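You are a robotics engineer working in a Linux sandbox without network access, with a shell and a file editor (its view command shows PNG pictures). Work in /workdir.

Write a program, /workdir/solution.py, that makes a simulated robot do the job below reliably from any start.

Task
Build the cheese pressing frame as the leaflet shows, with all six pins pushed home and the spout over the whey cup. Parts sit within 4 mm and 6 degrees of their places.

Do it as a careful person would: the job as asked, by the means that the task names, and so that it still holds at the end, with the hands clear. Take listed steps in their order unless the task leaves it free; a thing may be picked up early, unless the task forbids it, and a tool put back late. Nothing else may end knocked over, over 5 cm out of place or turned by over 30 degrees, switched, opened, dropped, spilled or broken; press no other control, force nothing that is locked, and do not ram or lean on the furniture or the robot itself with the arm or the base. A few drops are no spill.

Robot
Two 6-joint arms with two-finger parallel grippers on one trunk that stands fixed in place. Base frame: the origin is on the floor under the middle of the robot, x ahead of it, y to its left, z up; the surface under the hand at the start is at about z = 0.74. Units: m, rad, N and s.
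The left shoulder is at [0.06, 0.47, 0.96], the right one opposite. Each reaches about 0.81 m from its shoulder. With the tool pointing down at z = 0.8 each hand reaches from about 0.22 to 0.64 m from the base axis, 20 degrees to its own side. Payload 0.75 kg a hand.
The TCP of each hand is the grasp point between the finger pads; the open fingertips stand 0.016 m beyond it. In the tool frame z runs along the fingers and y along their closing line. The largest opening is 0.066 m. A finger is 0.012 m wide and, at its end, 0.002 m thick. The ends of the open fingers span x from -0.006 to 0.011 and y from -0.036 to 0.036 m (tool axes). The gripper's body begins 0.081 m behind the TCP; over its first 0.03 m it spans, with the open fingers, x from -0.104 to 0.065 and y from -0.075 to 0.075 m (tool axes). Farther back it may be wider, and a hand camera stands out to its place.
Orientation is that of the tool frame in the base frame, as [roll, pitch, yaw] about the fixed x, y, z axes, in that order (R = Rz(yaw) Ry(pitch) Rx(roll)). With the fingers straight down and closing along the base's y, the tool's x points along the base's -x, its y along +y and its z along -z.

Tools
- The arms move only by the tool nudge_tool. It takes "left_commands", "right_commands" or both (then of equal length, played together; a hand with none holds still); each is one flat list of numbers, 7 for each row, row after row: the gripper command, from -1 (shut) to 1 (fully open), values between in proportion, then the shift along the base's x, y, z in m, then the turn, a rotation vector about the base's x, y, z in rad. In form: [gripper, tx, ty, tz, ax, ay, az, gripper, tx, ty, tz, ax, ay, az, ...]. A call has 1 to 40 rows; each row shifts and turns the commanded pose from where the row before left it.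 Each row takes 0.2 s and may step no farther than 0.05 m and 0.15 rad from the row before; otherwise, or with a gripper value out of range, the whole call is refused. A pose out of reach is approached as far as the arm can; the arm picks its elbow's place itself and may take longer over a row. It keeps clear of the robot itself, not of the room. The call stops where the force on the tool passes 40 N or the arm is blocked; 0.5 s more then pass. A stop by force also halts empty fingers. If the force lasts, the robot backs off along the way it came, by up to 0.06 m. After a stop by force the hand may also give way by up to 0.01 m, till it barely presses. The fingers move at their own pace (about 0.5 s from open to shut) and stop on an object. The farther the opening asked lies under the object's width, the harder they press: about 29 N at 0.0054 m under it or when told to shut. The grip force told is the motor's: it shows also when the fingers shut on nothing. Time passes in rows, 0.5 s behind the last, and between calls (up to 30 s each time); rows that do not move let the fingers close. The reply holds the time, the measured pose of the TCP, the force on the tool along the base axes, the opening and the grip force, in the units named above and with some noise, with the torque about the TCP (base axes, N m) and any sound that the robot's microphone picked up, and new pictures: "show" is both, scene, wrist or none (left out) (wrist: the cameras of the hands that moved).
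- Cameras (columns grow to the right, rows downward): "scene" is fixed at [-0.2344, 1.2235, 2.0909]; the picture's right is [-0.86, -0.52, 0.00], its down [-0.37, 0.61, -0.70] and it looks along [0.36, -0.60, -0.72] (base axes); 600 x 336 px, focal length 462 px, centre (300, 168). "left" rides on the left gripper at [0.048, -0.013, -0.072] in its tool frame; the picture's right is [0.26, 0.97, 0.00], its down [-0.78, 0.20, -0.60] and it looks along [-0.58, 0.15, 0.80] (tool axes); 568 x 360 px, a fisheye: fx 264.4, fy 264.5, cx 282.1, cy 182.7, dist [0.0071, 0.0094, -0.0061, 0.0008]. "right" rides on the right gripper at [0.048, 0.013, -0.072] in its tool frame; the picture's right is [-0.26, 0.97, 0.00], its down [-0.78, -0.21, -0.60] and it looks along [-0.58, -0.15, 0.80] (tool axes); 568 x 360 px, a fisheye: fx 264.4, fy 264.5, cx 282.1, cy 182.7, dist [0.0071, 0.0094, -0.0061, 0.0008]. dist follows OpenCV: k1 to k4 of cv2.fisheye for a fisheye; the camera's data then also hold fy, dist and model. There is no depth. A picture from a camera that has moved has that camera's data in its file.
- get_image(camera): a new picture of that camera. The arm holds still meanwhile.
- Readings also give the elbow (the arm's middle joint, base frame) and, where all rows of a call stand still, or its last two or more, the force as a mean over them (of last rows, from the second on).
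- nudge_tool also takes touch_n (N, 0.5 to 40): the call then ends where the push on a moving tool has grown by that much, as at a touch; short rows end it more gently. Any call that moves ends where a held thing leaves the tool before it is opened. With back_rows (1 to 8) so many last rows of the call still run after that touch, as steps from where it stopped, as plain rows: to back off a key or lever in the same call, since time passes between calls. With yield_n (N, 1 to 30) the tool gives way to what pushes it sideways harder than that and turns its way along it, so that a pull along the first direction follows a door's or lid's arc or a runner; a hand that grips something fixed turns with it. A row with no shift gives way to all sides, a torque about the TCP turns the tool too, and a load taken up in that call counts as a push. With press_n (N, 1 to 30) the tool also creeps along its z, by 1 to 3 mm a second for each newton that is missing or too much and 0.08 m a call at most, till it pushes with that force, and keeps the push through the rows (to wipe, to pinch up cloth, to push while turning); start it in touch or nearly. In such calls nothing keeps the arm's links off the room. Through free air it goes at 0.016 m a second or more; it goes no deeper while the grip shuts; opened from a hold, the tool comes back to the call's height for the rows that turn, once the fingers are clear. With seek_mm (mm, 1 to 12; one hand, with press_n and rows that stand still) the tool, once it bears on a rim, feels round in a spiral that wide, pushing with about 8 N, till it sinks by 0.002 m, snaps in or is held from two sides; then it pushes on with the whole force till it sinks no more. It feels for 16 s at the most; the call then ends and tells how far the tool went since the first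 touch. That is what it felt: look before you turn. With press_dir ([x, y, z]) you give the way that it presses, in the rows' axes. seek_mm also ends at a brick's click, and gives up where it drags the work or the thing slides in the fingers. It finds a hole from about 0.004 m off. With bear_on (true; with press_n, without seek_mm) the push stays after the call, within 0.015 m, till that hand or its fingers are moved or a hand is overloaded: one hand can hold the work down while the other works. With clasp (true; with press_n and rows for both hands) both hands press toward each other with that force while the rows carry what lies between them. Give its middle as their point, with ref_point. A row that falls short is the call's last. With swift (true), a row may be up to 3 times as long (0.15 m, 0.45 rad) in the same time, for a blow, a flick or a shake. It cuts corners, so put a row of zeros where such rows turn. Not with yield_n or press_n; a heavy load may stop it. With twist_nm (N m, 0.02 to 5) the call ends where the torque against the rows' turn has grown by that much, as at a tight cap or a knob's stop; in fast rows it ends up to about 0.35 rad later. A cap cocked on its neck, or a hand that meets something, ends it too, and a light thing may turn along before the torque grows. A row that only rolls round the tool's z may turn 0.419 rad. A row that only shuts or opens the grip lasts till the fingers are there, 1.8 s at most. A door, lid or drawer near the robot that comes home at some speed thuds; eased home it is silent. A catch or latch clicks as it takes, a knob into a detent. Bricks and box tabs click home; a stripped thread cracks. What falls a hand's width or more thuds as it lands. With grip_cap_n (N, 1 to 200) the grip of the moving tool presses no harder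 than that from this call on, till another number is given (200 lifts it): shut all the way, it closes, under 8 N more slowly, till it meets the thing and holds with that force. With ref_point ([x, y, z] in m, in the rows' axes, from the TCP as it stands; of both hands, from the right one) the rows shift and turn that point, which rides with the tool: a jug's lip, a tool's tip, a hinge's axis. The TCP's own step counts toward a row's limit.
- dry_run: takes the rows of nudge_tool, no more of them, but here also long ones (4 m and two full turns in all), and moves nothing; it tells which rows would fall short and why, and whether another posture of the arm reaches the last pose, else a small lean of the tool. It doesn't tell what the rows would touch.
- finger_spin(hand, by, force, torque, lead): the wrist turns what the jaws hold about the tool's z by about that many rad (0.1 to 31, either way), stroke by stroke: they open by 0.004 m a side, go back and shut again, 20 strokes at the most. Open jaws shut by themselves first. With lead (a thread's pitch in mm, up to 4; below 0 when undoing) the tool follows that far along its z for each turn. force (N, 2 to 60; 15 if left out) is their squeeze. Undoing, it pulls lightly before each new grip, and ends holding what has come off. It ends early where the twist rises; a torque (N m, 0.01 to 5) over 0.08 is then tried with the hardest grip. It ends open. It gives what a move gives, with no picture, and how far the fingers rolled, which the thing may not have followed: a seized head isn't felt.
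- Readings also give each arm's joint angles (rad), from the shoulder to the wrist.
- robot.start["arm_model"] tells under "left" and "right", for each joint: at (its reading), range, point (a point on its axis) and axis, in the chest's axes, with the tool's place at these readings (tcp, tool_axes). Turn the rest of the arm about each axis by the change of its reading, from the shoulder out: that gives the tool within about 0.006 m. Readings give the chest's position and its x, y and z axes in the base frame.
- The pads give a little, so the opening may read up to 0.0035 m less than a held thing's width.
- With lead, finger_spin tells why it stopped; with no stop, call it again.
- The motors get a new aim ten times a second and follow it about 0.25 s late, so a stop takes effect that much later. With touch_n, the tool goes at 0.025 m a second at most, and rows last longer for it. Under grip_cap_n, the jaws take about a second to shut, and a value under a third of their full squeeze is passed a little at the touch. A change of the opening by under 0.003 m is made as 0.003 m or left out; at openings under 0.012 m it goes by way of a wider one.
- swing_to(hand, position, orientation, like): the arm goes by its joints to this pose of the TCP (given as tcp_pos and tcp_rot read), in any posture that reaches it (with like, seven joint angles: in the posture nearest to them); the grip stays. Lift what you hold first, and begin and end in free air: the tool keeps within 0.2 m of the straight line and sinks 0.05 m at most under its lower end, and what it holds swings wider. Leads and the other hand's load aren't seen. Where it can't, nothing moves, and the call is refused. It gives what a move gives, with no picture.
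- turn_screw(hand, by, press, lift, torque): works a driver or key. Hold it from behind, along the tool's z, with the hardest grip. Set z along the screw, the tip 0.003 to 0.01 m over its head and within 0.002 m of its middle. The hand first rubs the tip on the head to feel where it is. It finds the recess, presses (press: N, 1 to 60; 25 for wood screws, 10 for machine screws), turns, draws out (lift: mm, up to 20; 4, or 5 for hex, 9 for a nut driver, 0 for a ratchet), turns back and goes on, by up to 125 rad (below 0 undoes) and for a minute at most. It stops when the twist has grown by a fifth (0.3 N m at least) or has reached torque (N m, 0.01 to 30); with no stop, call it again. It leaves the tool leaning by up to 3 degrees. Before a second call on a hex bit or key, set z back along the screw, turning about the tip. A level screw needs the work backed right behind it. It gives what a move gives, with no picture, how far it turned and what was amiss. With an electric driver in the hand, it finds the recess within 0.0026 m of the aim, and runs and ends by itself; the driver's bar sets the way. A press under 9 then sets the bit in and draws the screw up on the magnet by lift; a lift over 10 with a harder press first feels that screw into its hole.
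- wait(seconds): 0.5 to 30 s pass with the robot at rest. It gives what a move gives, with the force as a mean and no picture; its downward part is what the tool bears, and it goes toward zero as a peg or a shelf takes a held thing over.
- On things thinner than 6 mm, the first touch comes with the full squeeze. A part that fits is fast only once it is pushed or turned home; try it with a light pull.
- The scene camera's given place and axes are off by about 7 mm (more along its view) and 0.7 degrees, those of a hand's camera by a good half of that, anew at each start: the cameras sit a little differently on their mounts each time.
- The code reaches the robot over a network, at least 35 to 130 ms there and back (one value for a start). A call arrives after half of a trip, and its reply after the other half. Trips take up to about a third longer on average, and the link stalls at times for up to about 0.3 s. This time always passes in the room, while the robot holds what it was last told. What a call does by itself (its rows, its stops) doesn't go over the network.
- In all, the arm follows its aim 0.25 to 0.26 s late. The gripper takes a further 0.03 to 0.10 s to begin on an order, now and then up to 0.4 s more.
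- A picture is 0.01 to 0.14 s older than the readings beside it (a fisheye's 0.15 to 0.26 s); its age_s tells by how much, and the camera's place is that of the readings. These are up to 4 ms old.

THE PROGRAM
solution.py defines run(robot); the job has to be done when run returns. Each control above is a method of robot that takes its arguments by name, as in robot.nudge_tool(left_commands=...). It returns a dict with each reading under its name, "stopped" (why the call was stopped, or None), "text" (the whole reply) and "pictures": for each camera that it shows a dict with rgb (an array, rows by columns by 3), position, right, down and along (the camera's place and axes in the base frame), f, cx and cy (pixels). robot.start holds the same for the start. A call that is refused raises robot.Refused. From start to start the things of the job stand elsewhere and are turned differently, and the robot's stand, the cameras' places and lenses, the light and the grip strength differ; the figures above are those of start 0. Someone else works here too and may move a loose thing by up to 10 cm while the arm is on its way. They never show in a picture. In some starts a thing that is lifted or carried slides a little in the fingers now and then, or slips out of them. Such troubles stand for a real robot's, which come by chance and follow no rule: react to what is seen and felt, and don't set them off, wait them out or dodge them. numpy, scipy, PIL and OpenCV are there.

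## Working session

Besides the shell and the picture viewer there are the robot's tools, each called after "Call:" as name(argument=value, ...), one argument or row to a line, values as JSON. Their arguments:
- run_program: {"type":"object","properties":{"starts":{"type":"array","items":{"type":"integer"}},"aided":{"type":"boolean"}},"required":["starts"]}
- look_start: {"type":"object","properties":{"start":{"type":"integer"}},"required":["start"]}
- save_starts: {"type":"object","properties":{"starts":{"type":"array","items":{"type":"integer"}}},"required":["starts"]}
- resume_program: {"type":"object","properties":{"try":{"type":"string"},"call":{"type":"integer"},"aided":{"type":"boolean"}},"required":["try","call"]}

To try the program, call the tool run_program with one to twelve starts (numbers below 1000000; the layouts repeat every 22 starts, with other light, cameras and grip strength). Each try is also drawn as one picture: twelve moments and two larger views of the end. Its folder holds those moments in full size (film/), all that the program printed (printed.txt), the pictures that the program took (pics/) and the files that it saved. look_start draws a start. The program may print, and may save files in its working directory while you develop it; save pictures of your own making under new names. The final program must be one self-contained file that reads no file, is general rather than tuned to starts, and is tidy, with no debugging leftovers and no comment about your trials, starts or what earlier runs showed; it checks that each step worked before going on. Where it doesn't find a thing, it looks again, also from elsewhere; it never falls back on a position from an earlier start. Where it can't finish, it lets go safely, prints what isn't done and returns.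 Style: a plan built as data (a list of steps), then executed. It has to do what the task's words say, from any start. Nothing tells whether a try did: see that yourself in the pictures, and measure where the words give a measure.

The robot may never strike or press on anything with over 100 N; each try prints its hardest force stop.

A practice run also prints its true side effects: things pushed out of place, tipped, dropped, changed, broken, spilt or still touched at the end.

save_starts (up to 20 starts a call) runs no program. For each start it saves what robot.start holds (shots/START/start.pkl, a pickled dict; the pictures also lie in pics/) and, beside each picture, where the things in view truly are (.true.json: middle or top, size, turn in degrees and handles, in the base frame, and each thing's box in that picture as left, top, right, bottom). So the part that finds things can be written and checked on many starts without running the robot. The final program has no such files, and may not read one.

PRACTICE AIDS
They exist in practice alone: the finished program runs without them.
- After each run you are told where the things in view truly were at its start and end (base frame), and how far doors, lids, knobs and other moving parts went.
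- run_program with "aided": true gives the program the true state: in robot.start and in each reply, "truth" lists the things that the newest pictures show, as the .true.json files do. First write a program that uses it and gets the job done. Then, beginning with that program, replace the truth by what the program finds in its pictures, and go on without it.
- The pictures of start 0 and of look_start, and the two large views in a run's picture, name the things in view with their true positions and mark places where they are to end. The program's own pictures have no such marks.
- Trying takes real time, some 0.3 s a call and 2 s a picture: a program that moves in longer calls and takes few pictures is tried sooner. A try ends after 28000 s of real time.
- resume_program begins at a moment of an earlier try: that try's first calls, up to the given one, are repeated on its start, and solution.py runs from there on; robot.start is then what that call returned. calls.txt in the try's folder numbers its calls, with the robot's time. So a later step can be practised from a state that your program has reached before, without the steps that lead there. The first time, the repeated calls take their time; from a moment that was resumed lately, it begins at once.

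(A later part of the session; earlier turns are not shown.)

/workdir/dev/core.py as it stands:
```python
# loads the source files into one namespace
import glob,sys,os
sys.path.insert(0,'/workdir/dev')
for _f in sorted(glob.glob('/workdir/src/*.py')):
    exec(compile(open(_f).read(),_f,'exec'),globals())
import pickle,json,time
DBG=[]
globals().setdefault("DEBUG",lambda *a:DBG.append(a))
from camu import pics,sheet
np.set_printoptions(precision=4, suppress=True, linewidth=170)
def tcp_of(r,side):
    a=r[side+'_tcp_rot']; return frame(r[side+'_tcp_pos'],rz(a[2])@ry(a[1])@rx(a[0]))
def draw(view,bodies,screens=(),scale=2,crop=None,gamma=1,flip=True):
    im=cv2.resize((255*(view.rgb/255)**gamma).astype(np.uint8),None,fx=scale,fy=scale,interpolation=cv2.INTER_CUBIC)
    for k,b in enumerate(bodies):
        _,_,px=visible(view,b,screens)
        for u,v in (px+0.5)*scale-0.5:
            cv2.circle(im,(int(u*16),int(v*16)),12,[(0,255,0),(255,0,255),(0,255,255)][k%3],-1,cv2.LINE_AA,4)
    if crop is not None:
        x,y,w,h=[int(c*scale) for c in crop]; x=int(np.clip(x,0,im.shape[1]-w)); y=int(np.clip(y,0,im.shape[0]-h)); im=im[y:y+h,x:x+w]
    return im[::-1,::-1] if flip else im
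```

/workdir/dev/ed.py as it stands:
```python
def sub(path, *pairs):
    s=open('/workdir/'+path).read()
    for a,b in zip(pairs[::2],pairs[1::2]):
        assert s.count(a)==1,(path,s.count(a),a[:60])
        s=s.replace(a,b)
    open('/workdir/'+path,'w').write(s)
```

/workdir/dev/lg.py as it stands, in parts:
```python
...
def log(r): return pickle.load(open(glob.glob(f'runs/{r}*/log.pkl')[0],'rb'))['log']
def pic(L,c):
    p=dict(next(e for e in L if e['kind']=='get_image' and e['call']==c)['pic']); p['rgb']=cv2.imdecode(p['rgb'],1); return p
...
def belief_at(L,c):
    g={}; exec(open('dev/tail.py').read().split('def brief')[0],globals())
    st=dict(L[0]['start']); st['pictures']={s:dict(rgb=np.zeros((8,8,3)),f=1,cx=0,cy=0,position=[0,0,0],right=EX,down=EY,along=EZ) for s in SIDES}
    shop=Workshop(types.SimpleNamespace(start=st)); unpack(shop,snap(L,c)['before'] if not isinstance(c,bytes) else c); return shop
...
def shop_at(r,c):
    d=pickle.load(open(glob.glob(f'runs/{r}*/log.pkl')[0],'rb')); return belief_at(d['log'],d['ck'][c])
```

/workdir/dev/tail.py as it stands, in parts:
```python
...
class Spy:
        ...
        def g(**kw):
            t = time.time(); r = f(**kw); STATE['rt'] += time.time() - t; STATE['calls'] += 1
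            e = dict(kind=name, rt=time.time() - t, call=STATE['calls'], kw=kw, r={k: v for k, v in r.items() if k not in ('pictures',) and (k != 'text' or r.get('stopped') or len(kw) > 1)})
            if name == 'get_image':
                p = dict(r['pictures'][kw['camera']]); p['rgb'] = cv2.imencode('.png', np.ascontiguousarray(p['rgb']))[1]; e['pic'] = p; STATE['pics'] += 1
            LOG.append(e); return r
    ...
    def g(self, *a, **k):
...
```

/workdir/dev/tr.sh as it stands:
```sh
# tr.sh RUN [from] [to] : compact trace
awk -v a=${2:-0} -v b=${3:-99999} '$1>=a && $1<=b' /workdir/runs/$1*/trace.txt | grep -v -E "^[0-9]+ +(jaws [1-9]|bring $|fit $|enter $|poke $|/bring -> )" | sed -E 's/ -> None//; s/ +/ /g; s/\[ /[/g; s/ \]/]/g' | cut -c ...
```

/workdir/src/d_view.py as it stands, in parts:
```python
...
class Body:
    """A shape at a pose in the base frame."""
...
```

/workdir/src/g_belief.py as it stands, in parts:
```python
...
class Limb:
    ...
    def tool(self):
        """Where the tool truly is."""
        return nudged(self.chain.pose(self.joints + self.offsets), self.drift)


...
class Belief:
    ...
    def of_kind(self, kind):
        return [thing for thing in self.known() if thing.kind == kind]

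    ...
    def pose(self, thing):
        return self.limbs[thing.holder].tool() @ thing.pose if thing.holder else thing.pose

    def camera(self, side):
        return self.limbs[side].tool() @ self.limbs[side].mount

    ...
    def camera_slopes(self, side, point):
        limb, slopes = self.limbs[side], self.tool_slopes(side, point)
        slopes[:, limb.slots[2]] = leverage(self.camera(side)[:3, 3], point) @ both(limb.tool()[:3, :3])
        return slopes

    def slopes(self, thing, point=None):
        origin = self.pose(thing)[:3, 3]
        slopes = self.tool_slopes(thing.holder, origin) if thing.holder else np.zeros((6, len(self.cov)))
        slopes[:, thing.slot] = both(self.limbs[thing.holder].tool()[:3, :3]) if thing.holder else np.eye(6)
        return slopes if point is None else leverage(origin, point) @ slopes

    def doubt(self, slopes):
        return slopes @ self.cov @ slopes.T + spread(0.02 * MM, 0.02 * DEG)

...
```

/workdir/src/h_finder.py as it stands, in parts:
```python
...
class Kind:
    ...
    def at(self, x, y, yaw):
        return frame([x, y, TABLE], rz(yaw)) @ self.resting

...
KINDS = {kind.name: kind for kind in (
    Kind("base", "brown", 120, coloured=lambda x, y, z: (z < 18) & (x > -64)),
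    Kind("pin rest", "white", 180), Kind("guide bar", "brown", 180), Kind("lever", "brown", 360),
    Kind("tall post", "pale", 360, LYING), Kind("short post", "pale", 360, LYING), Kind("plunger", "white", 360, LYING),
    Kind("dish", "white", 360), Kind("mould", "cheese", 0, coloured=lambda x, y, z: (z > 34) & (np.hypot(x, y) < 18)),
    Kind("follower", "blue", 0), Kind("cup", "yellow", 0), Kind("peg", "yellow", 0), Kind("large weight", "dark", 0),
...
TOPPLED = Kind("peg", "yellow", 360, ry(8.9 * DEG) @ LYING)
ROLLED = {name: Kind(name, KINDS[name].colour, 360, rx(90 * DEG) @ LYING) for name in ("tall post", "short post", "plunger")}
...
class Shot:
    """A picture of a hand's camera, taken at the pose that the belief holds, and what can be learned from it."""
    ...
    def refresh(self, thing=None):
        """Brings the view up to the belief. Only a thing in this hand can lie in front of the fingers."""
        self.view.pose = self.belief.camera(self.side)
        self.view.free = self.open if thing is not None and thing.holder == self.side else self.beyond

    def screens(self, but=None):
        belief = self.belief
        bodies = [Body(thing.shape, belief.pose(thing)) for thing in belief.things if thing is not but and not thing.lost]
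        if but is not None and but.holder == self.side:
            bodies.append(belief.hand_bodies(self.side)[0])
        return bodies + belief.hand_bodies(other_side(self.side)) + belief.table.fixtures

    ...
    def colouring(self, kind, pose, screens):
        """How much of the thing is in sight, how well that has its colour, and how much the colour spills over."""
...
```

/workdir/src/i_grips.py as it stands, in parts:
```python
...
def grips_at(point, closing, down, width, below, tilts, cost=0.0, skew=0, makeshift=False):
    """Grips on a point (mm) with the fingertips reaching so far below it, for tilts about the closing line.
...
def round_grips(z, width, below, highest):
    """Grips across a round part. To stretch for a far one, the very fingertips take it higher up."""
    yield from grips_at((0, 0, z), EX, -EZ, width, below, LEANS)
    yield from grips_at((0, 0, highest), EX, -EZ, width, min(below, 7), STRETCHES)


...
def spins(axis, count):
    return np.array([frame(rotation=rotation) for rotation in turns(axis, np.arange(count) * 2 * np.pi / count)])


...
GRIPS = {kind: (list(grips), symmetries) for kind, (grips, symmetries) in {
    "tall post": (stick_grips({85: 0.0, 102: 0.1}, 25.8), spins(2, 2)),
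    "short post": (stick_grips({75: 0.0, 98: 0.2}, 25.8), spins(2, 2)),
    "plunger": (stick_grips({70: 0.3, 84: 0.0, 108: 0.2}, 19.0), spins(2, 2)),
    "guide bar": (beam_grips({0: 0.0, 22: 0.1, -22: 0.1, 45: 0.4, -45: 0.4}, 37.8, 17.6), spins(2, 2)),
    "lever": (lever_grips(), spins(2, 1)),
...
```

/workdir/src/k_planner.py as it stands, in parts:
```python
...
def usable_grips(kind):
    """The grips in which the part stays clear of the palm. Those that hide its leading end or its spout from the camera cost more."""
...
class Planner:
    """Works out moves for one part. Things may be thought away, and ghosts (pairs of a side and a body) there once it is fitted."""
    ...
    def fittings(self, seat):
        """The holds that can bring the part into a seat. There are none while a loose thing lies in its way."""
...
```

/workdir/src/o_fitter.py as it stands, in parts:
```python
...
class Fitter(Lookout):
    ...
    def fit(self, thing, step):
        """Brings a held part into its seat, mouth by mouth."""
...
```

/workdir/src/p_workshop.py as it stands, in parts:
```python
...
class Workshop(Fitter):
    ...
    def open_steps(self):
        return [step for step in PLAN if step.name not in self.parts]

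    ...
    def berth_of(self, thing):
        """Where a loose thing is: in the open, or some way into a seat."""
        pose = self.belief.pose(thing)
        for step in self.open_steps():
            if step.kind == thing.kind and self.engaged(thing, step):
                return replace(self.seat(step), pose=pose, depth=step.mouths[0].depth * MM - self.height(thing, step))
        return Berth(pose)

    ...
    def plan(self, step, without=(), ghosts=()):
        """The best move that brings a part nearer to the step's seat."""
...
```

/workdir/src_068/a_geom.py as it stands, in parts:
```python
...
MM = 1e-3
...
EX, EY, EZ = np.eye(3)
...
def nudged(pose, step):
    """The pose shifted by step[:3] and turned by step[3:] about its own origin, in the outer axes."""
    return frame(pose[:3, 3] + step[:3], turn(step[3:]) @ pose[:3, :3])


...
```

```bash
cd /workdir; bash dev/tr.sh 080_start80 905 960 | cut -c1-170 | head -80
```

```text
905 look l 13 dtool [-0.1 -0.2 -0.4]
905 review -> True off[-1. -0.7 0.] rot[-0.2 -2.8 -1.] h1.0
905 ==== STEP peg call 905
905 next_move peg -> move peg 0.1 
905 take peg right c0.0+0.1 w10 gap30 z[0 50 -87] x[0 87 50] at[0 -5 51]
908 travel_to err[-0.9 -0.6 -0.4 0. 0.1 0.1]
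910 look r 4 dtool [-0.2 0.4 0.8]
912 glide err[0.4 0.4 0.7 -0.2 -0.2 0.1]
913 look r 4 dtool [0.1 -0.1 -0.2]
914 glide err[-0.2 -0.4 -0.4 -0. 0.1 0.1]
915 steer err[-0.1 0.4 -0.2 0.1 0.3 -0.4]
916 steer err[-0.7 -0. -0.3 0.1 0.2 -0.5]
917 jaws 0.0m 9.9
918 glide err[0.1 0.1 -0. 0. 0.3 -0.]
919 look r 4 held:True dtool [-0.1 -0.2 -0.2] dheld [1. -0.1 -0.6 0.5 0.2 0.2]
921 travel_to err[2.6 -2.9 1. 0.1 -0.1 -0.3]
922 look r 8 -peg held:False dtool [3.5 -0. -1.1] dheld [0. 0. -0. 0. 0. 0.]
922 flatten 
925 travel_to err[3.5 -2.8 7.8 0.3 -0.8 -0.5]
926 glide err[-1.6 5.3 -1.2 0. -0. 0.5]
927 glide err[-4.2 -1.5 -4.8 -0. 0.7 0.1]
928 glide err[0.9 -2.8 -1.6 -0.4 0.2 -0.7]
929 glide err[-0.5 1.3 0.4 0.2 0.3 0.5]
930 glide err[0.7 -0.6 -0.6 -0.1 -0.1 -0.2]
931 glide err[-0.6 1.2 0.6 -0.1 -0.1 -0.1]
932 glide err[-0.2 0.7 -0.2 0. -0.1 0.1]
933 glide err[-0.7 -1. -0.7 -0.1 0.1 0.1]
934 glide err[1.8 0.9 3. 0.4 -0.3 0.1]
935 glide err[-1.1 -2.9 -4.6 -0.2 0.5 -0.4]
936 glide err[2.3 4. 4.8 0.3 -0.7 0.3]
937 glide err[-0.8 -0.9 -2.2 0.2 0. 0.3]
938 glide err[-0.3 -1.5 -0.3 -0.4 0.3 -0.2]
939 glide err[0.9 0.8 0.8 -0.1 -0.2 0.2]
940 glide err[-0.5 1. 0.3 0.4 -0.2 0.2]
941 glide err[-0.4 -0.4 -0.4 -0.3 0.3 -0.3]
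944 glide err[0.6 1. 2.3 0.3 -0.4 -0.2]
945 look r 1 dtool [-0. -0.3 0.4]
945 /bring !! Setback('the peg does not sit in the jaws as it should')
945 /fit !! Setback('the peg does not sit in the jaws as it should')
945 SETBACK the peg does not sit in the jaws as it should
945 ==== STEP peg call 945
948 look r 6 NEW peg dtool [-0.6 0.2 0.2]
948 gauge 
950 look r 7 dtool [0.3 -0.4 1.4]
952 look r 2 dtool [-0.1 -0.5 0.7]
952 next_move peg -> NO MOVE 
952 SETBACK there is no way to bring the peg
952 ==== STEP peg call 952
952 next_move peg -> NO MOVE 
952 SETBACK there is no way to bring the peg
```

```bash
cd /workdir; cat src/i_grips.py | sed -n 1,117p; sed -n 1,80p src/h_finder.py; sed -n 1,40p src/g_belief.py
```

```text
# ---------------------------------------------------------------- grips

@dataclass(eq=False)
class Grip:
    """A way to hold a part. A makeshift one is only good for setting the part down elsewhere."""
    tool: np.ndarray        # the tool's pose in the part's frame
    pad: np.ndarray         # where the pads touch, in the tool's frame
    width: float
    cost: float
    makeshift: bool = False


def grips_at(point, closing, down, width, below, tilts, cost=0.0, skew=0, makeshift=False):
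    """Grips on a point (mm) with the fingertips reaching so far below it, for tilts about the closing line.

    The tilts are given with their costs; a positive one leans the fingers toward closing x down.
    Each comes twice: with the camera on the leading side and on the trailing side.
    """
    closing, down = np.array(closing, float), np.array(down, float)
    skewing = turn(np.cross(closing, down) * skew * DEG)
    for (tilt, extra), sign in itertools.product(tilts.items(), (1, -1)):
        z = skewing @ turn(closing * tilt * DEG) @ down
        y = skewing @ closing * sign
        sunk = below - (width / 2 + 8) * abs(np.sin(skew * DEG))
        pad = np.array([3.2, 0, 16 - (sunk - 5 * abs(np.sin(tilt * DEG))) / np.cos(tilt * DEG)]) * MM
        rotation = np.column_stack([np.cross(y, z), y, z])
        yield Grip(frame(np.array(point) * MM - rotation @ pad, rotation), pad, width * MM, cost + extra,
                   makeshift or skew != 0)


def either_way(tilts):
    return {sign * tilt: cost for tilt, cost in tilts.items() for sign in (1, -1)}


LEANS = {0: 0.0, 12: 0.0, 22: 0.05, 30: 0.15, 37: 0.35, 43: 0.7, 50: 1.3}
STRETCHES = {40: 1.2, 44: 1.3, 47: 1.4, 50: 1.5, 54: 1.7}


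def stick_grips(heights, width):
    """For the posts and the plunger, which lie on one of their sides and are fitted upright."""
    below, tilts = width / 2 - 2.5, either_way({0: 0.5, 12: 0.3, 22: 0.05, 30: 0.0, 37: 0.2, 43: 0.6})
    for closing, down in (EX, EY), (EY, EX):
        for height, cost in heights.items():
            yield from grips_at((0, 0, height), closing, down, width, below, tilts, cost)
        for skew in (-22, -14, 14, 22):
            yield from grips_at((0, 0, min(heights)), closing, down, width, below, either_way({0: 0, 20: 0}), abs(skew) / 15, skew)


def beam_grips(places, width, height, makeshift=False):
    below = height / 2 - 2.2
    for y, cost in places.items():
        yield from grips_at((0, y, height / 2), EX, -EZ, width, below, either_way(LEANS), cost, makeshift=makeshift)
        for skew in (-24, -16, -9, 9, 16, 24):
            yield from grips_at((0, y, height / 2), EX, -EZ, width, below, either_way({0: 0, 22: 0}), cost + abs(skew) / 10, skew)


def lever_grips():
    """Only grips between the forks can fit the lever. Those on its round eye leave the hand free to lean toward its shoulder."""
    yield from beam_grips({38: 0.0, 30: 0.1, 46: 0.1}, 10.8, 20.6)
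    yield from beam_grips({-28: 0.1, -50: 0.0, -75: 0.2, -105: 0.6}, 10.8, 20.6, True)
    for closing in rz(np.array([-40, -20, 20]) * DEG)[:, :, 0]:
        yield from grips_at((0, -150.2, 10.3), closing, -EZ, 32, 8.1, either_way({22: 0.1, 37: 0.35, 50: 0.8}), 1.2, makeshift=True)


def wall_grips(angles, radius, z, below):
    for outward in rz(angles * DEG)[:, :, 0]:
        yield from grips_at(radius * outward + z * EZ, outward, -EZ, 3.7, below, either_way(LEANS))


def skewed_grips(angles, radius, z, below, skews):
    """Grips on the near wall of a vessel that stands too far off for any other."""
    for outward, skew in itertools.product(rz(angles * DEG)[:, :, 0], skews):
        tilts = either_way({43: 0.7, 50: 1.0, 57: 1.4})
        yield from grips_at(radius * outward + z * EZ, outward, -EZ, 3.7, below, tilts, abs(skew) / 12, skew)


def round_grips(z, width, below, highest):
    """Grips across a round part. To stretch for a far one, the very fingertips take it higher up."""
    yield from grips_at((0, 0, z), EX, -EZ, width, below, LEANS)
    yield from grips_at((0, 0, highest), EX, -EZ, width, min(below, 7), STRETCHES)


def pin_grips():
    tilts = either_way({0: 0.5, 12: 0.4, 22: 0.15, 30: 0.0, 37: 0.2})
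    yield from grips_at((-13, 0, 0), EY, -EZ, 15.8, 5.8, tilts)
    yield from grips_at((-13, 0, 0), EY, -EZ, 15.8, 3.8, tilts, 0.6)
    for tilt, cost in either_way({0: 0.4, 15: 0.5, 30: 0.8}).items():
        yield from grips_at((-10.8, 0, 5.8), EX, -EZ, 21.6, 2 + 4 * abs(np.sin(tilt * DEG)), {tilt: cost}, 1.2, makeshift=True)
        for x in (8, 18):
            yield from grips_at((x, 0, 0), EY, -EZ, 6, 3, {tilt: cost}, x / 20, makeshift=True)


def spins(axis, count):
    return np.array([frame(rotation=rotation) for rotation in turns(axis, np.arange(count) * 2 * np.pi / count)])


# For each part its grips, and the turns that leave it the same.
GRIPS = {kind: (list(grips), symmetries) for kind, (grips, symmetries) in {
    "tall post": (stick_grips({85: 0.0, 102: 0.1}, 25.8), spins(2, 2)),
    "short post": (stick_grips({75: 0.0, 98: 0.2}, 25.8), spins(2, 2)),
    "plunger": (stick_grips({70: 0.3, 84: 0.0, 108: 0.2}, 19.0), spins(2, 2)),
    "guide bar": (beam_grips({0: 0.0, 22: 0.1, -22: 0.1, 45: 0.4, -45: 0.4}, 37.8, 17.6), spins(2, 2)),
    "lever": (lever_grips(), spins(2, 1)),
    "dish": ([*wall_grips(np.arange(-150, 151, 15), 48.2, 14.5, 5), *skewed_grips(np.arange(-150, 151, 30), 48.2, 12.5, 8, (-16, 16))],
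             spins(2, 1)),
    "mould": ([*wall_grips(np.zeros(1), 36.2, 52.5, 7.5), *skewed_grips(np.zeros(1), 36.2, 52.5, 10.5, (-24, -12, 12, 24))], spins(2, 24)),
    "cup": (round_grips(20, 43.4, 10, 24), spins(2, 24)),
    "follower": (round_grips(20, 31.4, 9.5, 23), spins(2, 24)),
    "peg": ([*round_grips(48, 10.4, 12, 62), *grips_at((0, 0, 52), EX, EY, 10.4, 6, {-40: 1.3, -30: 1.4, -18: 1.6, 0: 2})], spins(2, 24)),
    "large weight": (round_grips(8, 54, 5.7, 10), spins(2, 24)),
    "middling weight": (round_grips(8, 44, 5.7, 10), spins(2, 24)),
    "small weight": (round_grips(8, 34, 5.7, 10), spins(2, 24)),
    "pin": (pin_grips(), spins(0, 36)),
}.items()}
MAX_GAP = 66 * MM


# ---------------------------------------------------------------- finding things

# Colours as warmth, greenness and lightness (logarithms; the table sets the white balance): means and spreads.
COLOURS = {
    "white": ((0.0, 0.01, 0.3), (0.14, 0.07, 0.45)), "brown": ((0.53, 0.025, -0.3), (0.24, 0.06, 0.55)),
    "pale": ((0.5, 0.1, 0.05), (0.24, 0.07, 0.3)), "cheese": ((0.4, 0.14, 0.15), (0.25, 0.1, 0.4)),
    "blue": ((-0.8, 0.0, -0.2), (0.24, 0.08, 0.42)), "yellow": ((0.88, 0.3, -0.4), (0.35, 0.14, 0.5)),
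    "dark": ((-0.02, 0.01, -0.7), (0.14, 0.06, 0.35)), "red": ((0.87, -0.32, -0.25), (0.3, 0.14, 0.45)),
}
LYING = np.array([[0, 0, 1.0], [1, 0, 0], [0, 1, 0]])


def scattered(features, count):
    """Indices of rows that lie far apart."""
    chosen, apart = [], np.full(len(features), np.inf)
    for _ in range(min(count, len(features))):
        chosen.append(int(np.argmax(apart)))
        apart = np.minimum(apart, np.linalg.norm(features - features[chosen[-1]], axis=1))
    return chosen


class Kind:
    """How a kind of thing looks, and how it lies on the table."""

    def __init__(self, name, colour, sweep, rotation=np.eye(3), count=1, coloured=lambda x, y, z: True):
        """The sweep is the range of turns on the table, in degrees, that a search has to try."""
        self.name, self.shape, self.colour, self.sweep, self.count = name, SHAPES[name], colour, sweep * DEG, count
        low, high = self.shape.bounds
        points = np.random.default_rng(0).uniform(low - 9 * MM, high + 9 * MM, (12000, 3))
        depth, painted = self.shape.distance(points), coloured(*points.T / MM)
        core, halo = points[painted & (depth < -1.2 * MM)], points[painted & (depth > 5 * MM) & (depth < 9 * MM)]
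        self.core, self.halo = core[:40], halo[scattered(halo, 80)]
        turned = self.shape.skeleton @ rotation.T
        middle = (turned.min(0) + turned.max(0)) / 2
        self.resting = frame([-middle[0], -middle[1], -turned[:, 2].min()], rotation)

    def at(self, x, y, yaw):
        return frame([x, y, TABLE], rz(yaw)) @ self.resting

    def stencil(self):
        """Some of the level edges that show from above when it lies: their points and headings."""
        eye = carry(inverse(self.resting), [0.01, 0.02, 3.0])
        points, tangents = self.shape.edges(eye)
        keep = ~self.shape.hides(eye, points + self.resting[2, :3] * 0.6 * MM)
        points, tangents = carry(self.resting, points), tangents @ self.resting[:3, :3].T
        keep &= (np.abs(tangents[:, 2]) < 0.4) & (points[:, 2] > 0.5 * MM) & (points[:, 2] < 0.07)
        points, headings = points[keep], np.arctan2(tangents[keep, 1], tangents[keep, 0])
        chosen = scattered(np.column_stack([points, 0.01 * np.cos(2 * headings), 0.01 * np.sin(2 * headings)]), 48)
        return points[chosen], headings[chosen]

    def yaws(self):
        reach = np.linalg.norm(self.stencil[0][:, :2], axis=1).max()
        count = max(1, int(self.sweep / min(0.006 / reach, 12 * DEG)))
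        return (np.arange(count) / count - 0.5) * self.sweep

    def doubt(self, wide, fallen=False):
        """How far its pose may differ from a supposed one on the table. Pins, the peg and what has fallen may lie on other things."""
        height, tilt = (6, 10) if fallen or self.name == "pin" else (3, 0.5) if self.name == "peg" else (0.3, 0.3)
        return spread([wide, wide, height * MM], np.array([tilt, tilt, wide / MM]) * DEG)


KINDS = {kind.name: kind for kind in (
    Kind("base", "brown", 120, coloured=lambda x, y, z: (z < 18) & (x > -64)),
    Kind("pin rest", "white", 180), Kind("guide bar", "brown", 180), Kind("lever", "brown", 360),
    Kind("tall post", "pale", 360, LYING), Kind("short post", "pale", 360, LYING), Kind("plunger", "white", 360, LYING),
    Kind("dish", "white", 360), Kind("mould", "cheese", 0, coloured=lambda x, y, z: (z > 34) & (np.hypot(x, y) < 18)),
    Kind("follower", "blue", 0), Kind("cup", "yellow", 0), Kind("peg", "yellow", 0), Kind("large weight", "dark", 0),
    Kind("middling weight", "dark", 0), Kind("small weight", "dark", 0),
    Kind("pin", "red", 360, count=6, coloured=lambda x, y, z: x < -2),
)}
TOPPLED = Kind("peg", "yellow", 360, ry(8.9 * DEG) @ LYING)
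ROLLED = {name: Kind(name, KINDS[name].colour, 360, rx(90 * DEG) @ LYING) for name in ("tall post", "short post", "plunger")}


class Overhead:
    """A view laid flat at a few levels, telling how near each cell is to an edge of each heading."""



# ---------------------------------------------------------------- what is known

@dataclass(eq=False)
class Thing:
    """A part. Its pose is in the base frame, or in the tool's frame while a hand holds it. A fitted one rests on its mates."""
    kind: str
    pose: np.ndarray
    slot: slice
    holder: str = None
    grip: object = None
    fitted: bool = False
    lost: bool = False
    fallen: bool = False    # once it has, it may lie tilted or on another side
    sightings: int = 0
    misses: tuple = ()      # the holds that have been tried in vain since it was last picked up

    @property
    def shape(self):
        return SHAPES[self.kind]

    @property
    def lie(self):
        """How it lies on the table, or would if it were set down."""
        rolled = self.kind in ROLLED and abs(self.pose[1, 1] if self.holder else self.pose[2, 0]) > 0.7
        return (ROLLED if rolled else KINDS)[self.kind]


class Limb:
    """An arm's readings and the estimated errors that lie between them and the true poses."""

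    OFFSETS = np.diag(np.array([0.02, 0.012, 0.015, 0.035, 0.035, 0.06]) ** 2)
    DRIFT = spread(1.3 * MM, 0.3 * DEG)
    MOUNT = spread(3.5 * MM, 0.35 * DEG)

    def __init__(self, side, start, claim):
        self.side, self.chain = side, Chain(side, np.array(start["chest position"]))
        self.offsets, self.drift = np.zeros(6), np.zeros(6)
        self.slots = claim(self.OFFSETS), claim(self.DRIFT), claim(self.MOUNT)
```

```bash
cd /workdir; python dev/lg.py 080_start80 919 922 945 952 both s=1
```

```text
(no output)
```

View /workdir/v/a.png

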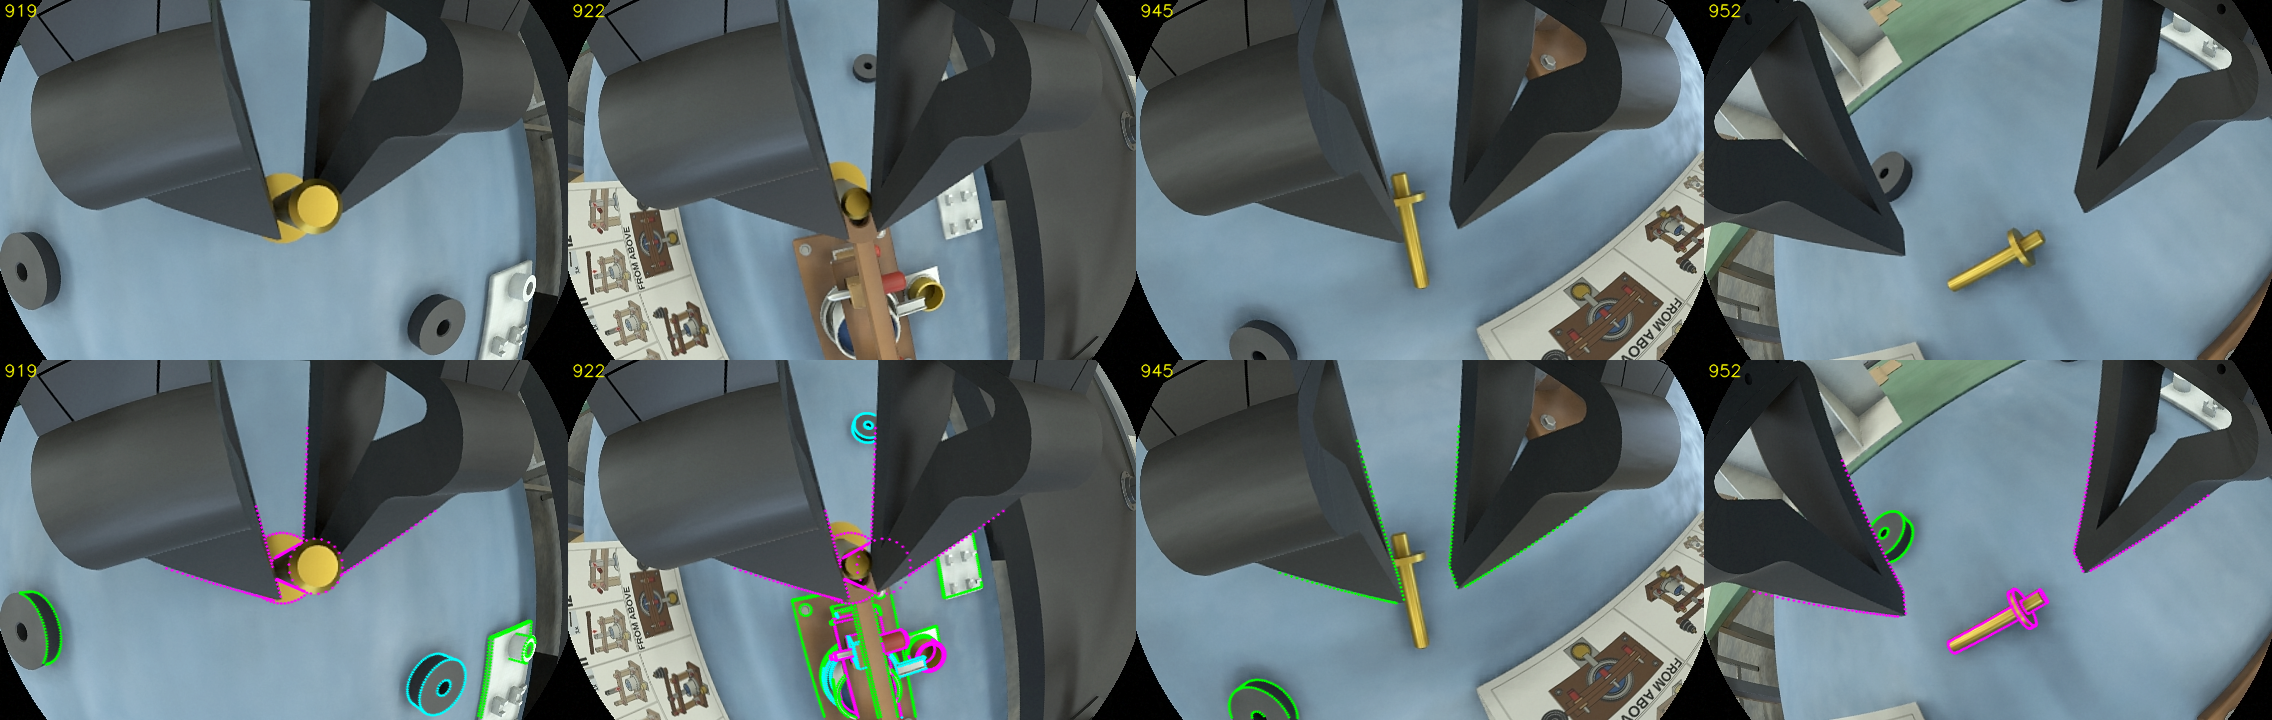

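```bash
cd /workdir; sed -n 250,306p src/k_planner.py; grep -n "TOPPLED\|\.lie\b" src/*.py | cut -c1-160; cat > /tmp/t4.py <<'E'
import sys; sys.path.insert(0,'/workdir/dev')
from lg import *
shop=shop_at('080_start80',952); b=shop.belief
peg=b.of_kind('peg')[0]; print(np.round(peg.pose,3), peg.fallen)
step=shop.open_steps()[0]
P=Planner(b,peg,berth=shop.berth_of(peg))
def show(S):
    for side,h in S.items(): print(' ',side,[(tuple(np.round(g.tool[:3,2]*100).astype(int).tolist()),int(g.tool[2,0]*100),round(g.cost+o.cost,1)) for g,o in h.items()])
print('picks'); show(P.picks); F=shop.fittings(P,step); print('fit'); show(F)
print(len(P.grips),len(usable_grips('peg')),len(GRIPS['peg'][0]))
E
cd dev; python /tmp/t4.py
```

```text
                break
            spot = Berth(poses[k])
            cost, pick = cheapest(picks, self.now.serve(spot, False, picks))
            if fittings and np.isfinite(cost):
                cost += cheapest(self.serve(spot, True, fittings), fittings)[0]
            if cost + plain[k] < best.cost:
                best = Move(cost + plain[k], self.thing, pick, spot)
        return best


def prod(belief, pin, end, seat, run):
    """The arm and tool pose with which the shut fingertips best meet the end of a pin, coming some way along its axis."""
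    tilt, swing, flip = (grid.ravel() * DEG for grid in np.meshgrid([15, 22, 30, 38, 46, 55], [-30, -15, 0, 15, 30], [0, 180]))
    tools = np.tile(np.eye(4), (len(tilt), 1, 1))
    tools[:, :3, :3] = rz(swing) @ ry(-tilt) @ DOWN @ rz(flip)
    corners = np.column_stack([np.where(flip, 8.1, -1.6), 0 * flip, 0 * flip + 16]) * MM
    tools[:, :3, 3] = end - np.einsum("nij,nj->ni", tools[:, :3, :3], corners)
    poses = np.array([[tool, shifted(tool, run * seat.way), backed(shifted(tool, 10 * MM * seat.way), 40 * MM)] for tool in tools])
    best = (np.inf, None, None)
    for side in SIDES:
        if not belief.held(side):
            strain, joints = strains(belief.limbs[side], poses)
            room = np.minimum(*Scene(belief, side, (pin,), True).room(joints.reshape(-1, 6), 0.0)).reshape(strain.shape).min(1)
            cost = (strain.max(1) + np.where(room > 0, 1.2 * np.clip(1 - room / (8 * MM), 0, 1) ** 2, np.inf) + np.abs(tilt - 30 * DEG)
                    + np.abs(swing) + 0.3 * np.linalg.norm(joints[:, 0] - belief.limbs[side].joints, axis=1))
            if cost.min() < best[0]:
                best = cost.min(), side, tools[cost.argmin()]
    return best[1:]


def viewpoints(belief, side, target, distance, within, tried, axis):
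    """Joint angles, best first, from which the camera sees a point clear of the fingers, from within some degrees of an axis."""
    limb, scene = belief.limbs[side], Scene(belief, side)
    sight = unit(limb.mount[:3, :3] @ [0, -0.36, 1])
    yaw, pitch, roll, far = (grid.ravel() for grid in np.meshgrid(
        np.arange(-180, 180, 15) * DEG, np.arange(-70, 51, 10) * DEG, np.array([-20, 0, 20]) * DEG, [0.85, 1, 1.2]))
    tools = np.tile(np.eye(4), (len(yaw), 1, 1))
    tools[:, :3, :3] = rz(yaw) @ ry(pitch) @ rx(roll) @ DOWN
    rays = tools[:, :3, :3] @ sight
    eyes = target - rays * distance * far[:, None]
    tools[:, :3, 3] = eyes - tools[:, :3, :3] @ limb.mount[:3, 3]
    strain, joints = strains(limb, tools)
    cost = (strain + 0.2 * np.linalg.norm(joints - limb.joints, axis=1) + 1.5 * np.abs(np.log(far)) + 0.5 * np.abs(roll)
            + 4 * np.maximum(np.arccos(np.clip(-rays @ axis, -1, 1)) - within * DEG, 0))
    for eye in tried:
        cost += 2 * np.exp(-np.linalg.norm(eyes - eye, axis=1) / (0.35 * distance))
    order = np.argsort(cost)[:200]
    order = order[np.isfinite(cost[order])]
    if not len(order):
        return []
    room = np.minimum(*scene.room(joints[order], MAX_GAP, scene.load()))
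    cost = np.where(room > 15 * MM, cost[order], np.inf)
    for body in list(scene.things.values()) + scene.fixtures + scene.other:
        into = inverse(body.pose)
        if body.shape.distance(carry(into, [target]))[0] > 12 * MM:
            cost += 2 * body.shape.hides(carry(into, target), carry(into, eyes[order]), 4 * MM)
    return [joints[order[k]] for k in np.argsort(cost)[:4] if np.isfinite(cost[k])]
src/h_finder.py:74:TOPPLED = Kind("peg", "yellow", 360, ry(8.9 * DEG) @ LYING)
src/h_finder.py:319:        kinds = [kind for kind in (*KINDS.values(), TOPPLED) if kind.name in names and belief.missing(kind.name)]
src/k_planner.py:121:    table, kind = belief.table, thing.lie
src/k_planner.py:180:        self.grips = [grip for grip in usable_grips(self.kind) if abs((thing.lie.resting @ grip.tool)[2, 1]) < 0.5]
src/k_planner.py:229:        now = beyond(carry(self.belief.pose(self.thing) @ inverse(self.thing.lie.resting), np.zeros(3)))
src/n_lookout.py:104:        self.belief.loosen(thing, thing.lie.doubt(4 * MM, True) if doubt is None else doubt)
[[ 0.1  0.2  1.   0.5]
 [ 1.  -0.  -0.1 -0.1]
 [-0.   1.  -0.2  0.8]
 [ 0.   0.   0.   1. ]] True
picks
  left []
  right []
fit
  left [((0, 37, -93), 37, np.float64(1.2)), ((0, 37, -93), -37, np.float64(1.2)), ((0, 50, -87), 49, np.float64(0.2)), ((0, 50, -87), -49, np.float64(0.2)), ((0, 60, -80), 60, np.float64(0.4)), ((0, 60, -80), -60, np.float64(0.4)), ((0, 68, -73), 68, np.float64(0.7)), ((0, 68, -73), -68, np.float64(0.7)), ((0, 77, -64), 76, np.float64(1.3)), ((0, 77, -64), -76, np.float64(1.3)), ((0, 64, -77), 64, np.float64(1.2)), ((0, 64, -77), -64, np.float64(1.2)), ((0, 69, -72), 69, np.float64(1.3)), ((0, 69, -72), -69, np.float64(1.3)), ((0, 73, -68), 73, np.float64(1.4)), ((0, 73, -68), -73, np.float64(1.9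)), ((0, 77, -64), 76, np.float64(1.5)), ((0, 77, -64), -76, np.float64(2.0)), ((0, 81, -59), 80, np.float64(1.7)), ((0, 81, -59), -80, np.float64(2.2)), ((0, 77, -64), 76, np.float64(1.3)), ((0, 77, -64), -76, np.float64(1.3)), ((0, 87, -50), 86, np.float64(1.4)), ((0, 87, -50), -86, np.float64(1.9)), ((0, 95, -31), 95, np.float64(1.6)), ((0, 95, -31), -95, np.float64(2.1)), ((0, 100, 0), 100, np.float64(2.0)), ((0, 100, 0), -100, np.float64(2.5))]
  right [((0, 37, -93), 37, np.float64(0.1)), ((0, 37, -93), -37, np.float64(0.2)), ((0, 50, -87), 49, np.float64(0.2)), ((0, 50, -87), -49, np.float64(0.2)), ((0, 60, -80), 60, np.float64(0.4)), ((0, 60, -80), -60, np.float64(0.4)), ((0, 68, -73), 68, np.float64(0.7)), ((0, 68, -73), -68, np.float64(0.7)), ((0, 77, -64), 76, np.float64(1.3)), ((0, 77, -64), -76, np.float64(1.3)), ((0, 64, -77), 64, np.float64(1.2)), ((0, 64, -77), -64, np.float64(1.2)), ((0, 69, -72), 69, np.float64(1.3)), ((0, 69, -72), -69, np.float64(1.3)), ((0, 73, -68), 73, np.float64(1.4)), ((0, 73, -68), -73, np.float64(1.9)), ((0, 77, -64), 76, np.float64(1.5)), ((0, 77, -64), -76, np.float64(2.0)), ((0, 81, -59), 80, np.float64(1.7)), ((0, 81, -59), -80, np.float64(2.2)), ((0, 77, -64), 76, np.float64(1.3)), ((0, 77, -64), -76, np.float64(1.3)), ((0, 87, -50), 86, np.float64(1.4)), ((0, 87, -50), -86, np.float64(1.9)), ((0, 95, -31), 95, np.float64(1.6)), ((0, 95, -31), -95, np.float64(2.1)), ((0, 100, 0), 100, np.float64(2.0)), ((0, 100, 0), -100, np.float64(2.5))]
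32 32 32
```

```bash
cd /workdir; cat > /tmp/e5.py <<'E'
import sys; sys.path.insert(0,'/workdir/dev')
from ed import sub
sub('src/i_grips.py',
'''def pin_grips():
''','''def peg_grips():
    """The peg stands on its stub, unless it has toppled. If it then points away from the arm, it has to be turned round first."""
    yield from round_grips(48, 10.4, 12, 62)
    yield from grips_at((0, 0, 52), EX, EY, 10.4, 7, {-40: 1.3, -30: 1.3, -18: 1.6, 0: 2})
    yield from grips_at((0, 0, 60), EX, EY, 10.4, 6, {9: 0.3, 22: 0.3, 34: 0.4, 44: 0.8}, makeshift=True)
    for skew in (-24, -14, 14, 24):
        yield from grips_at((0, 0, 45), EX, EY, 10.4, 8.5, {-20: 0, 0: 0, 20: 0}, abs(skew) / 15, skew)


def pin_grips():
''',
'''([*round_grips(48, 10.4, 12, 62), *grips_at((0, 0, 52), EX, EY, 10.4, 6, {-40: 1.3, -30: 1.4, -18: 1.6, 0: 2})], spins(2, 24)),''',
'''(peg_grips(), spins(2, 24)),''')
sub('src/g_belief.py',
'''        rolled = self.kind in ROLLED and abs(''','''        if self.kind == "peg" and abs(self.pose[2, 2]) < 0.7:
            return TOPPLED
        rolled = self.kind in ROLLED and abs(''')
E
python /tmp/e5.py; awk 'length>140' src/*.py; cat > /tmp/t5.py <<'E'
import sys,time; sys.path.insert(0,'/workdir/dev')
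from lg import *
shop=shop_at('080_start80',952); b=shop.belief
peg=b.of_kind('peg')[0]; step=shop.open_steps()[0]; rng=np.random.default_rng(1)
def d(m): return 'NO' if not m.pick else f"{m.pick.side[0]} {m.cost:.1f} z{np.round(m.pick.grip.tool[:3,2]*100).astype(int).tolist()}"+(f" ->{np.round(m.spot.pose[:3,3]*100).astype(int).tolist()}" if m.spot else ' FIT')
poses=[peg.pose]+[TOPPLED.at(rng.uniform(.28,.64),rng.uniform(-.42,-.03),rng.uniform(-3.14,3.14)) for _ in range(13)]
for p in poses:
    peg.pose=p; out=[]; t=time.time()
    for k in range(3):
        m=shop.plan(step); out.append(d(m))
        if not m.spot: break
        peg.pose=m.spot.pose
    print(np.round(p[:2,3]*100).astype(int),int(np.degrees(np.arctan2(p[1,2],p[0,2]))),' | '.join(out),'%.0fs'%(time.time()-t))
E
cd dev; python /tmp/t5.py
```

```text
[ 53 -12] -8 r 3.3 z[0, 83, 56] ->[46, -18, 76] | r 1.3 z[0, 77, -64] FIT 2s
[49 -2] -128 r 2.7 z[0, 77, -64] FIT 1s
[ 59 -28] -27 NO 0s
[ 54 -27] 17 r 4.2 z[23, 91, 34] ->[52, -33, 76] | r 1.3 z[0, 77, -64] FIT 2s
[ 25 -14] 13 r 1.4 z[0, 87, -50] FIT 0s
[39 -7] -70 r 1.3 z[0, 77, -64] FIT 0s
[ 41 -34] -34 r 2.0 z[0, 100, 0] FIT 0s
[ 35 -36] 90 r 1.3 z[0, 87, -50] FIT 0s
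[ 42 -24] 172 r 2.6 z[0, 100, 0] FIT 2s
[ 59 -15] 14 r 3.8 z[0, 72, 69] ->[44, -19, 76] | r 1.3 z[0, 77, -64] FIT 2s
[ 42 -36] 169 r 2.2 z[0, 95, -31] FIT 0s
[ 44 -40] 44 r 1.9 z[0, 87, -50] FIT 0s
[ 59 -20] 150 r 1.3 z[0, 77, -64] FIT 0s
[ 26 -20] -14 r 4.1 z[23, 91, 34] ->[46, -18, 76] | r 1.3 z[0, 87, -50] FIT 2s
```

```bash
cd /workdir; bash dev/tr.sh 080_start83 784 990 | grep -v -E "steer|travel_to|glide|push|/take" | cut -c1-140 | head -100
```

```text
784 look l 15 -pin dtool [0.1 -0.1 0.3]
784 review -> True off[0.1 -1.8 -0.7] rot[0.1 0.3 -0.1] h-0.5
784 ==== STEP plunger pin call 784
784 next_move pin -> move peg 3.2 via [46.5 -49. 74.] 
784 take peg right c0.0+0.0 w10 gap30 z[0 21 -98] x[0 98 21] at[0 -4 52]
790 look r 5 dtool [0.2 -0.5 1.]
793 look r 3 dtool [0.1 -0.4 -0.9]
797 jaws 0.0m 9.9
799 look r 4 held:True dtool [0.2 -0.3 0.3] dheld [0.2 0.2 -0.4 -0. -0.7 -0.]
799 put peg [46.5 -49. 74.]
802 look r 2 held:True dtool [0.6 -0.3 0.8] dheld [0. -0.1 -0. 0.1 -0.1 0.]
808 look r 3 dtool [-0.1 -0.6 1.]
808 ==== STEP plunger pin call 808
808 next_move pin -> move pin 1.6 
808 take pin right c1.4+0.2 w16 gap22 z[60 0 -80] x[80 0 60] at[-23 0 8]
812 look r 2 -pin LOST pin dtool [-0.1 -0.6 0.6]
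812 SETBACK the pin is not where it was
812 ==== STEP plunger pin call 812
814 look r 4 dtool [0.3 0.3 0.3]
816 look r 3 dtool [0.1 -0.4 1.]
818 look r 2 dtool [0.5 0.2 -0.]
821 look r 4 NEW pin dtool [-0.9 -0.5 0.8]
821 next_move pin -> move pin 2.0 
821 take pin right c1.2+0.8 w16 gap27 z[60 0 -80] x[80 0 60] at[-25 0 10]
824 look r 2 -pin LOST pin dtool [-0. -0.5 0.9]
824 SETBACK the pin is not where it was
824 ==== STEP plunger pin call 824
826 look r 5 dtool [0.1 0.1 0.3]
828 look r 3 dtool [0. -0.3 0.2]
830 look r 5 NEW pin dtool [0.2 0.1 0.9]
830 next_move pin -> move pin 2.5 
830 take pin right c1.9+0.5 w16 gap22 z[50 0 -87] x[87 0 50] at[-22 0 9]
833 look r 2 -pin LOST pin dtool [-0.2 -0.6 0.6]
833 SETBACK the pin is not where it was
833 ==== STEP plunger pin call 833
835 look r 5 NEW pin dtool [-0.1 0.2 0.3]
835 next_move pin -> move pin 2.9 
835 take pin right c2.7+0.2 w16 gap22 z[60 0 -80] x[80 0 60] at[-23 0 8]
838 look r 2 -pin LOST pin dtool [-0. -0.7 1.]
838 SETBACK the pin is not where it was
838 ==== STEP plunger pin call 838
840 look r 4 dtool [0.3 0.3 0.1]
842 look r 3 NEW pin dtool [0.2 -0.5 0.9]
842 next_move pin -> move pin 3.3 
842 take pin right c2.2+1.1 w16 gap27 z[50 0 -87] x[87 0 50] at[-23 0 11]
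845 look r 2 -pin LOST pin dtool [0.1 -0.6 0.6]
845 SETBACK the pin is not where it was
845 ==== STEP plunger pin call 845
847 look r 5 NEW pin dtool [-0.2 0.1 0.2]
847 next_move pin -> move pin 3.6 via [43.3 -30.2 74.8] 
847 take pin right c0.7+1.2 w6 gap17 z[50 0 -87] x[87 0 50] at[-2 0 12] MK
850 look r 3 dtool [0.1 -0.6 0.5]
853 look r 1 -pin LOST pin dtool [0.1 0. -0.1]
853 SETBACK the pin is not where it was
853 ==== STEP plunger pin call 853
856 look r 5 dtool [0. 0. 0.4]
858 look r 4 dtool [-0.2 -0.2 0.1]
860 look r 4 dtool [0.4 -0. 0.9]
862 look r 4 dtool [-0.3 -0.3 0.2]
864 look r 4 dtool [-0.9 -0.6 0.7]
866 look r 6 NEW pin dtool [-0.8 0.3 0.1]
866 next_move pin -> move pin 3.6 
866 take pin right c2.8+0.8 w16 gap27 z[60 0 -80] x[80 0 60] at[-25 0 10]
869 look r 3 dtool [0. -0.4 0.6]
872 look r 2 -pin LOST pin dtool [0.1 -0.4 -0.1]
872 SETBACK the pin is not where it was
872 ==== STEP plunger pin call 872
875 look r 4 dtool [0.1 0.3 -0.1]
877 look r 3 dtool [-0.1 -0.4 0.5]
879 look r 4 NEW pin dtool [0.4 0.1 1.]
879 next_move pin -> move pin 4.0 
879 take pin right c3.3+0.7 w16 gap27 z[37 0 -93] x[93 0 37] at[-20 0 10]
882 look r 3 dtool [-0.2 -0.5 0.8]
885 look r 3 dtool [-0.4 -0.5 -0.]
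889 jaws 0.0m 14.4
891 look r 3 held:True dtool [0.2 -0.3 0.1] dheld [-0.3 0. 0.4 -0.3 -2. 0.7]
895 look r 12 -pin -pin held:True dtool [-0.7 -0.4 -0.5] dheld [1.8 0.1 -2.9 -0. 6.7 -0.3]
897 look r 12 held:True dtool [-0.2 -0.3 -0.3] dheld [-0.2 0. 0.1 0. 1. -0.]
899 look r 11 -pin held:True dtool [-0.4 0.2 -0.1] dheld [0. 0. 0. -0. 0.3 0.1]
909 slide 25.0m -> 30.9m 
912 look r 12 -pin held:True dtool [-0.5 -0.1 -0.6] dheld [-0.1 0. 0.1 -0. 0.1 0.2]
924 slide 25.0m -> 31.3m 
927 look r 12 held:True dtool [-0.6 -0.3 -0.4] dheld [-0. 0. 0. -0. -0. 0.1]
936 slide 25.0m -> 31.1m 
939 look r 11 -pin -pin held:True dtool [-0.3 -0.5 -0.5] dheld [-0. 0. -0. -0. 0.3 0.1]
950 slide 25.0m -> 30.2m 
953 look r 13 held:True dtool [-0.1 -0.3 -0.5] dheld [-0.1 -0. 0.2 -0. 0.1 0.]
961 slide 25.0m -> 30.7m 
964 look r 13 held:True dtool [-0.5 -0.1 -0.7] dheld [0.2 -0. -0.2 0.1 -1.4 -0.1]
977 slide 25.0m -> 30.5m 
979 /enter !! Setback('the pin does not go in')
979 /fit !! Setback('the pin does not go in')
979 SETBACK the pin does not go in
980 jaws 0.0m 14.4
980 ==== STEP plunger pin call 980
980 next_move pin -> move pin 1.7 via [43.4 -29.2 74.8] 
980 put pin [43.4 -29.2 74.8]
983 look r 3 held:True dtool [-0. -0.5 0.2] dheld [-1. 0.1 1.6 -0.2 -5. 0.2]
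989 look r 4 dtool [-0.2 0.2 0.3]
989 ==== STEP plunger pin call 989
```

```bash
cd /workdir; python dev/lg.py 080_start83 812 824 853 882 both s=2 f=pin:10,0,0 w=200,150; cat > /tmp/t6.py <<'E'
import sys,time; sys.path.insert(0,'/workdir/dev')
from lg import *
import core
L=log('080_start83')
for c in (812,824,833,853,872):
    shop=belief_at(L,c); b=shop.belief; cam=b.camera('right')[:3,3]
    t=min(b.of_kind('pin'),key=lambda t:np.linalg.norm(t.pose[:3,3]-cam)); sh=Shot(b,'right',pic(L,c)); sh.refresh(t)
    prior=b.doubt(b.slopes(t)-b.camera_slopes('right',t.pose[:3,3])); sc=sh.screens(t)
    for sl in (0*prior,KINDS['pin'].doubt(4*MM)):
        f=fit(sh.view,Body(t.shape,t.pose),prior+sl,sc,b.rng)
        print(c,np.round(t.pose[:3,3]*1e3),'agr %.2f weak %.2f ext %.0f'%(f.agreement,f.weakest,f.extent),np.round(sh.colouring(KINDS['pin'],nudged(t.pose,f.step),sc),2),np.round(f.step*[1e3,1e3,1e3,57,57,57],1))
E
cd dev; python /tmp/t6.py
```

```text
812 [ 239. -406.  748.] agr 0.57 weak 0.25 ext 99 [1.  0.8 0. ] [-0.4  0.4 -0.9 -0.1 -0.1 -0.2]
812 [ 239. -406.  748.] agr 0.57 weak 0.24 ext 97 [1.  0.8 0. ] [-0.8  0.5 -1.8 -0.2  0.2 -0.8]
824 [ 239. -405.  749.] agr 0.59 weak 0.26 ext 95 [1.  0.8 0. ] [-0.2 -0.1 -1.2 -0.7 -0.9  1.2]
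824 [ 239. -405.  749.] agr 0.59 weak 0.26 ext 95 [1.  0.8 0. ] [-0.5 -0.  -1.8  0.1 -0.4  1.3]
833 [ 239. -406.  748.] agr 0.51 weak 0.23 ext 98 [1.  0.9 0. ] [-0.4  0.8  0.  -1.3  4.2  0.9]
833 [ 239. -406.  748.] agr 0.51 weak 0.25 ext 92 [1.  0.9 0. ] [-0.9  0.9 -0.8  0.6  6.2  0.9]
853 [ 238. -406.  748.] agr 0.47 weak 0.28 ext 107 [0.9 0.9 0. ] [-0.1  1.3  0.3  0.3 -0.1 -2. ]
853 [ 238. -406.  748.] agr 0.50 weak 0.35 ext 105 [0.9 0.9 0. ] [ 0.1  1.4 -0.4  0.5 -1.7 -2.7]
872 [ 238. -406.  748.] agr 0.54 weak 0.34 ext 127 [1.  0.8 0. ] [ 0.   0.5 -0.2 -0.  -0.   0. ]
872 [ 238. -406.  748.] agr 0.53 weak 0.35 ext 126 [1.  0.8 0. ] [-0.1  0.6 -0.8 -0.   0.2 -0.3]
```

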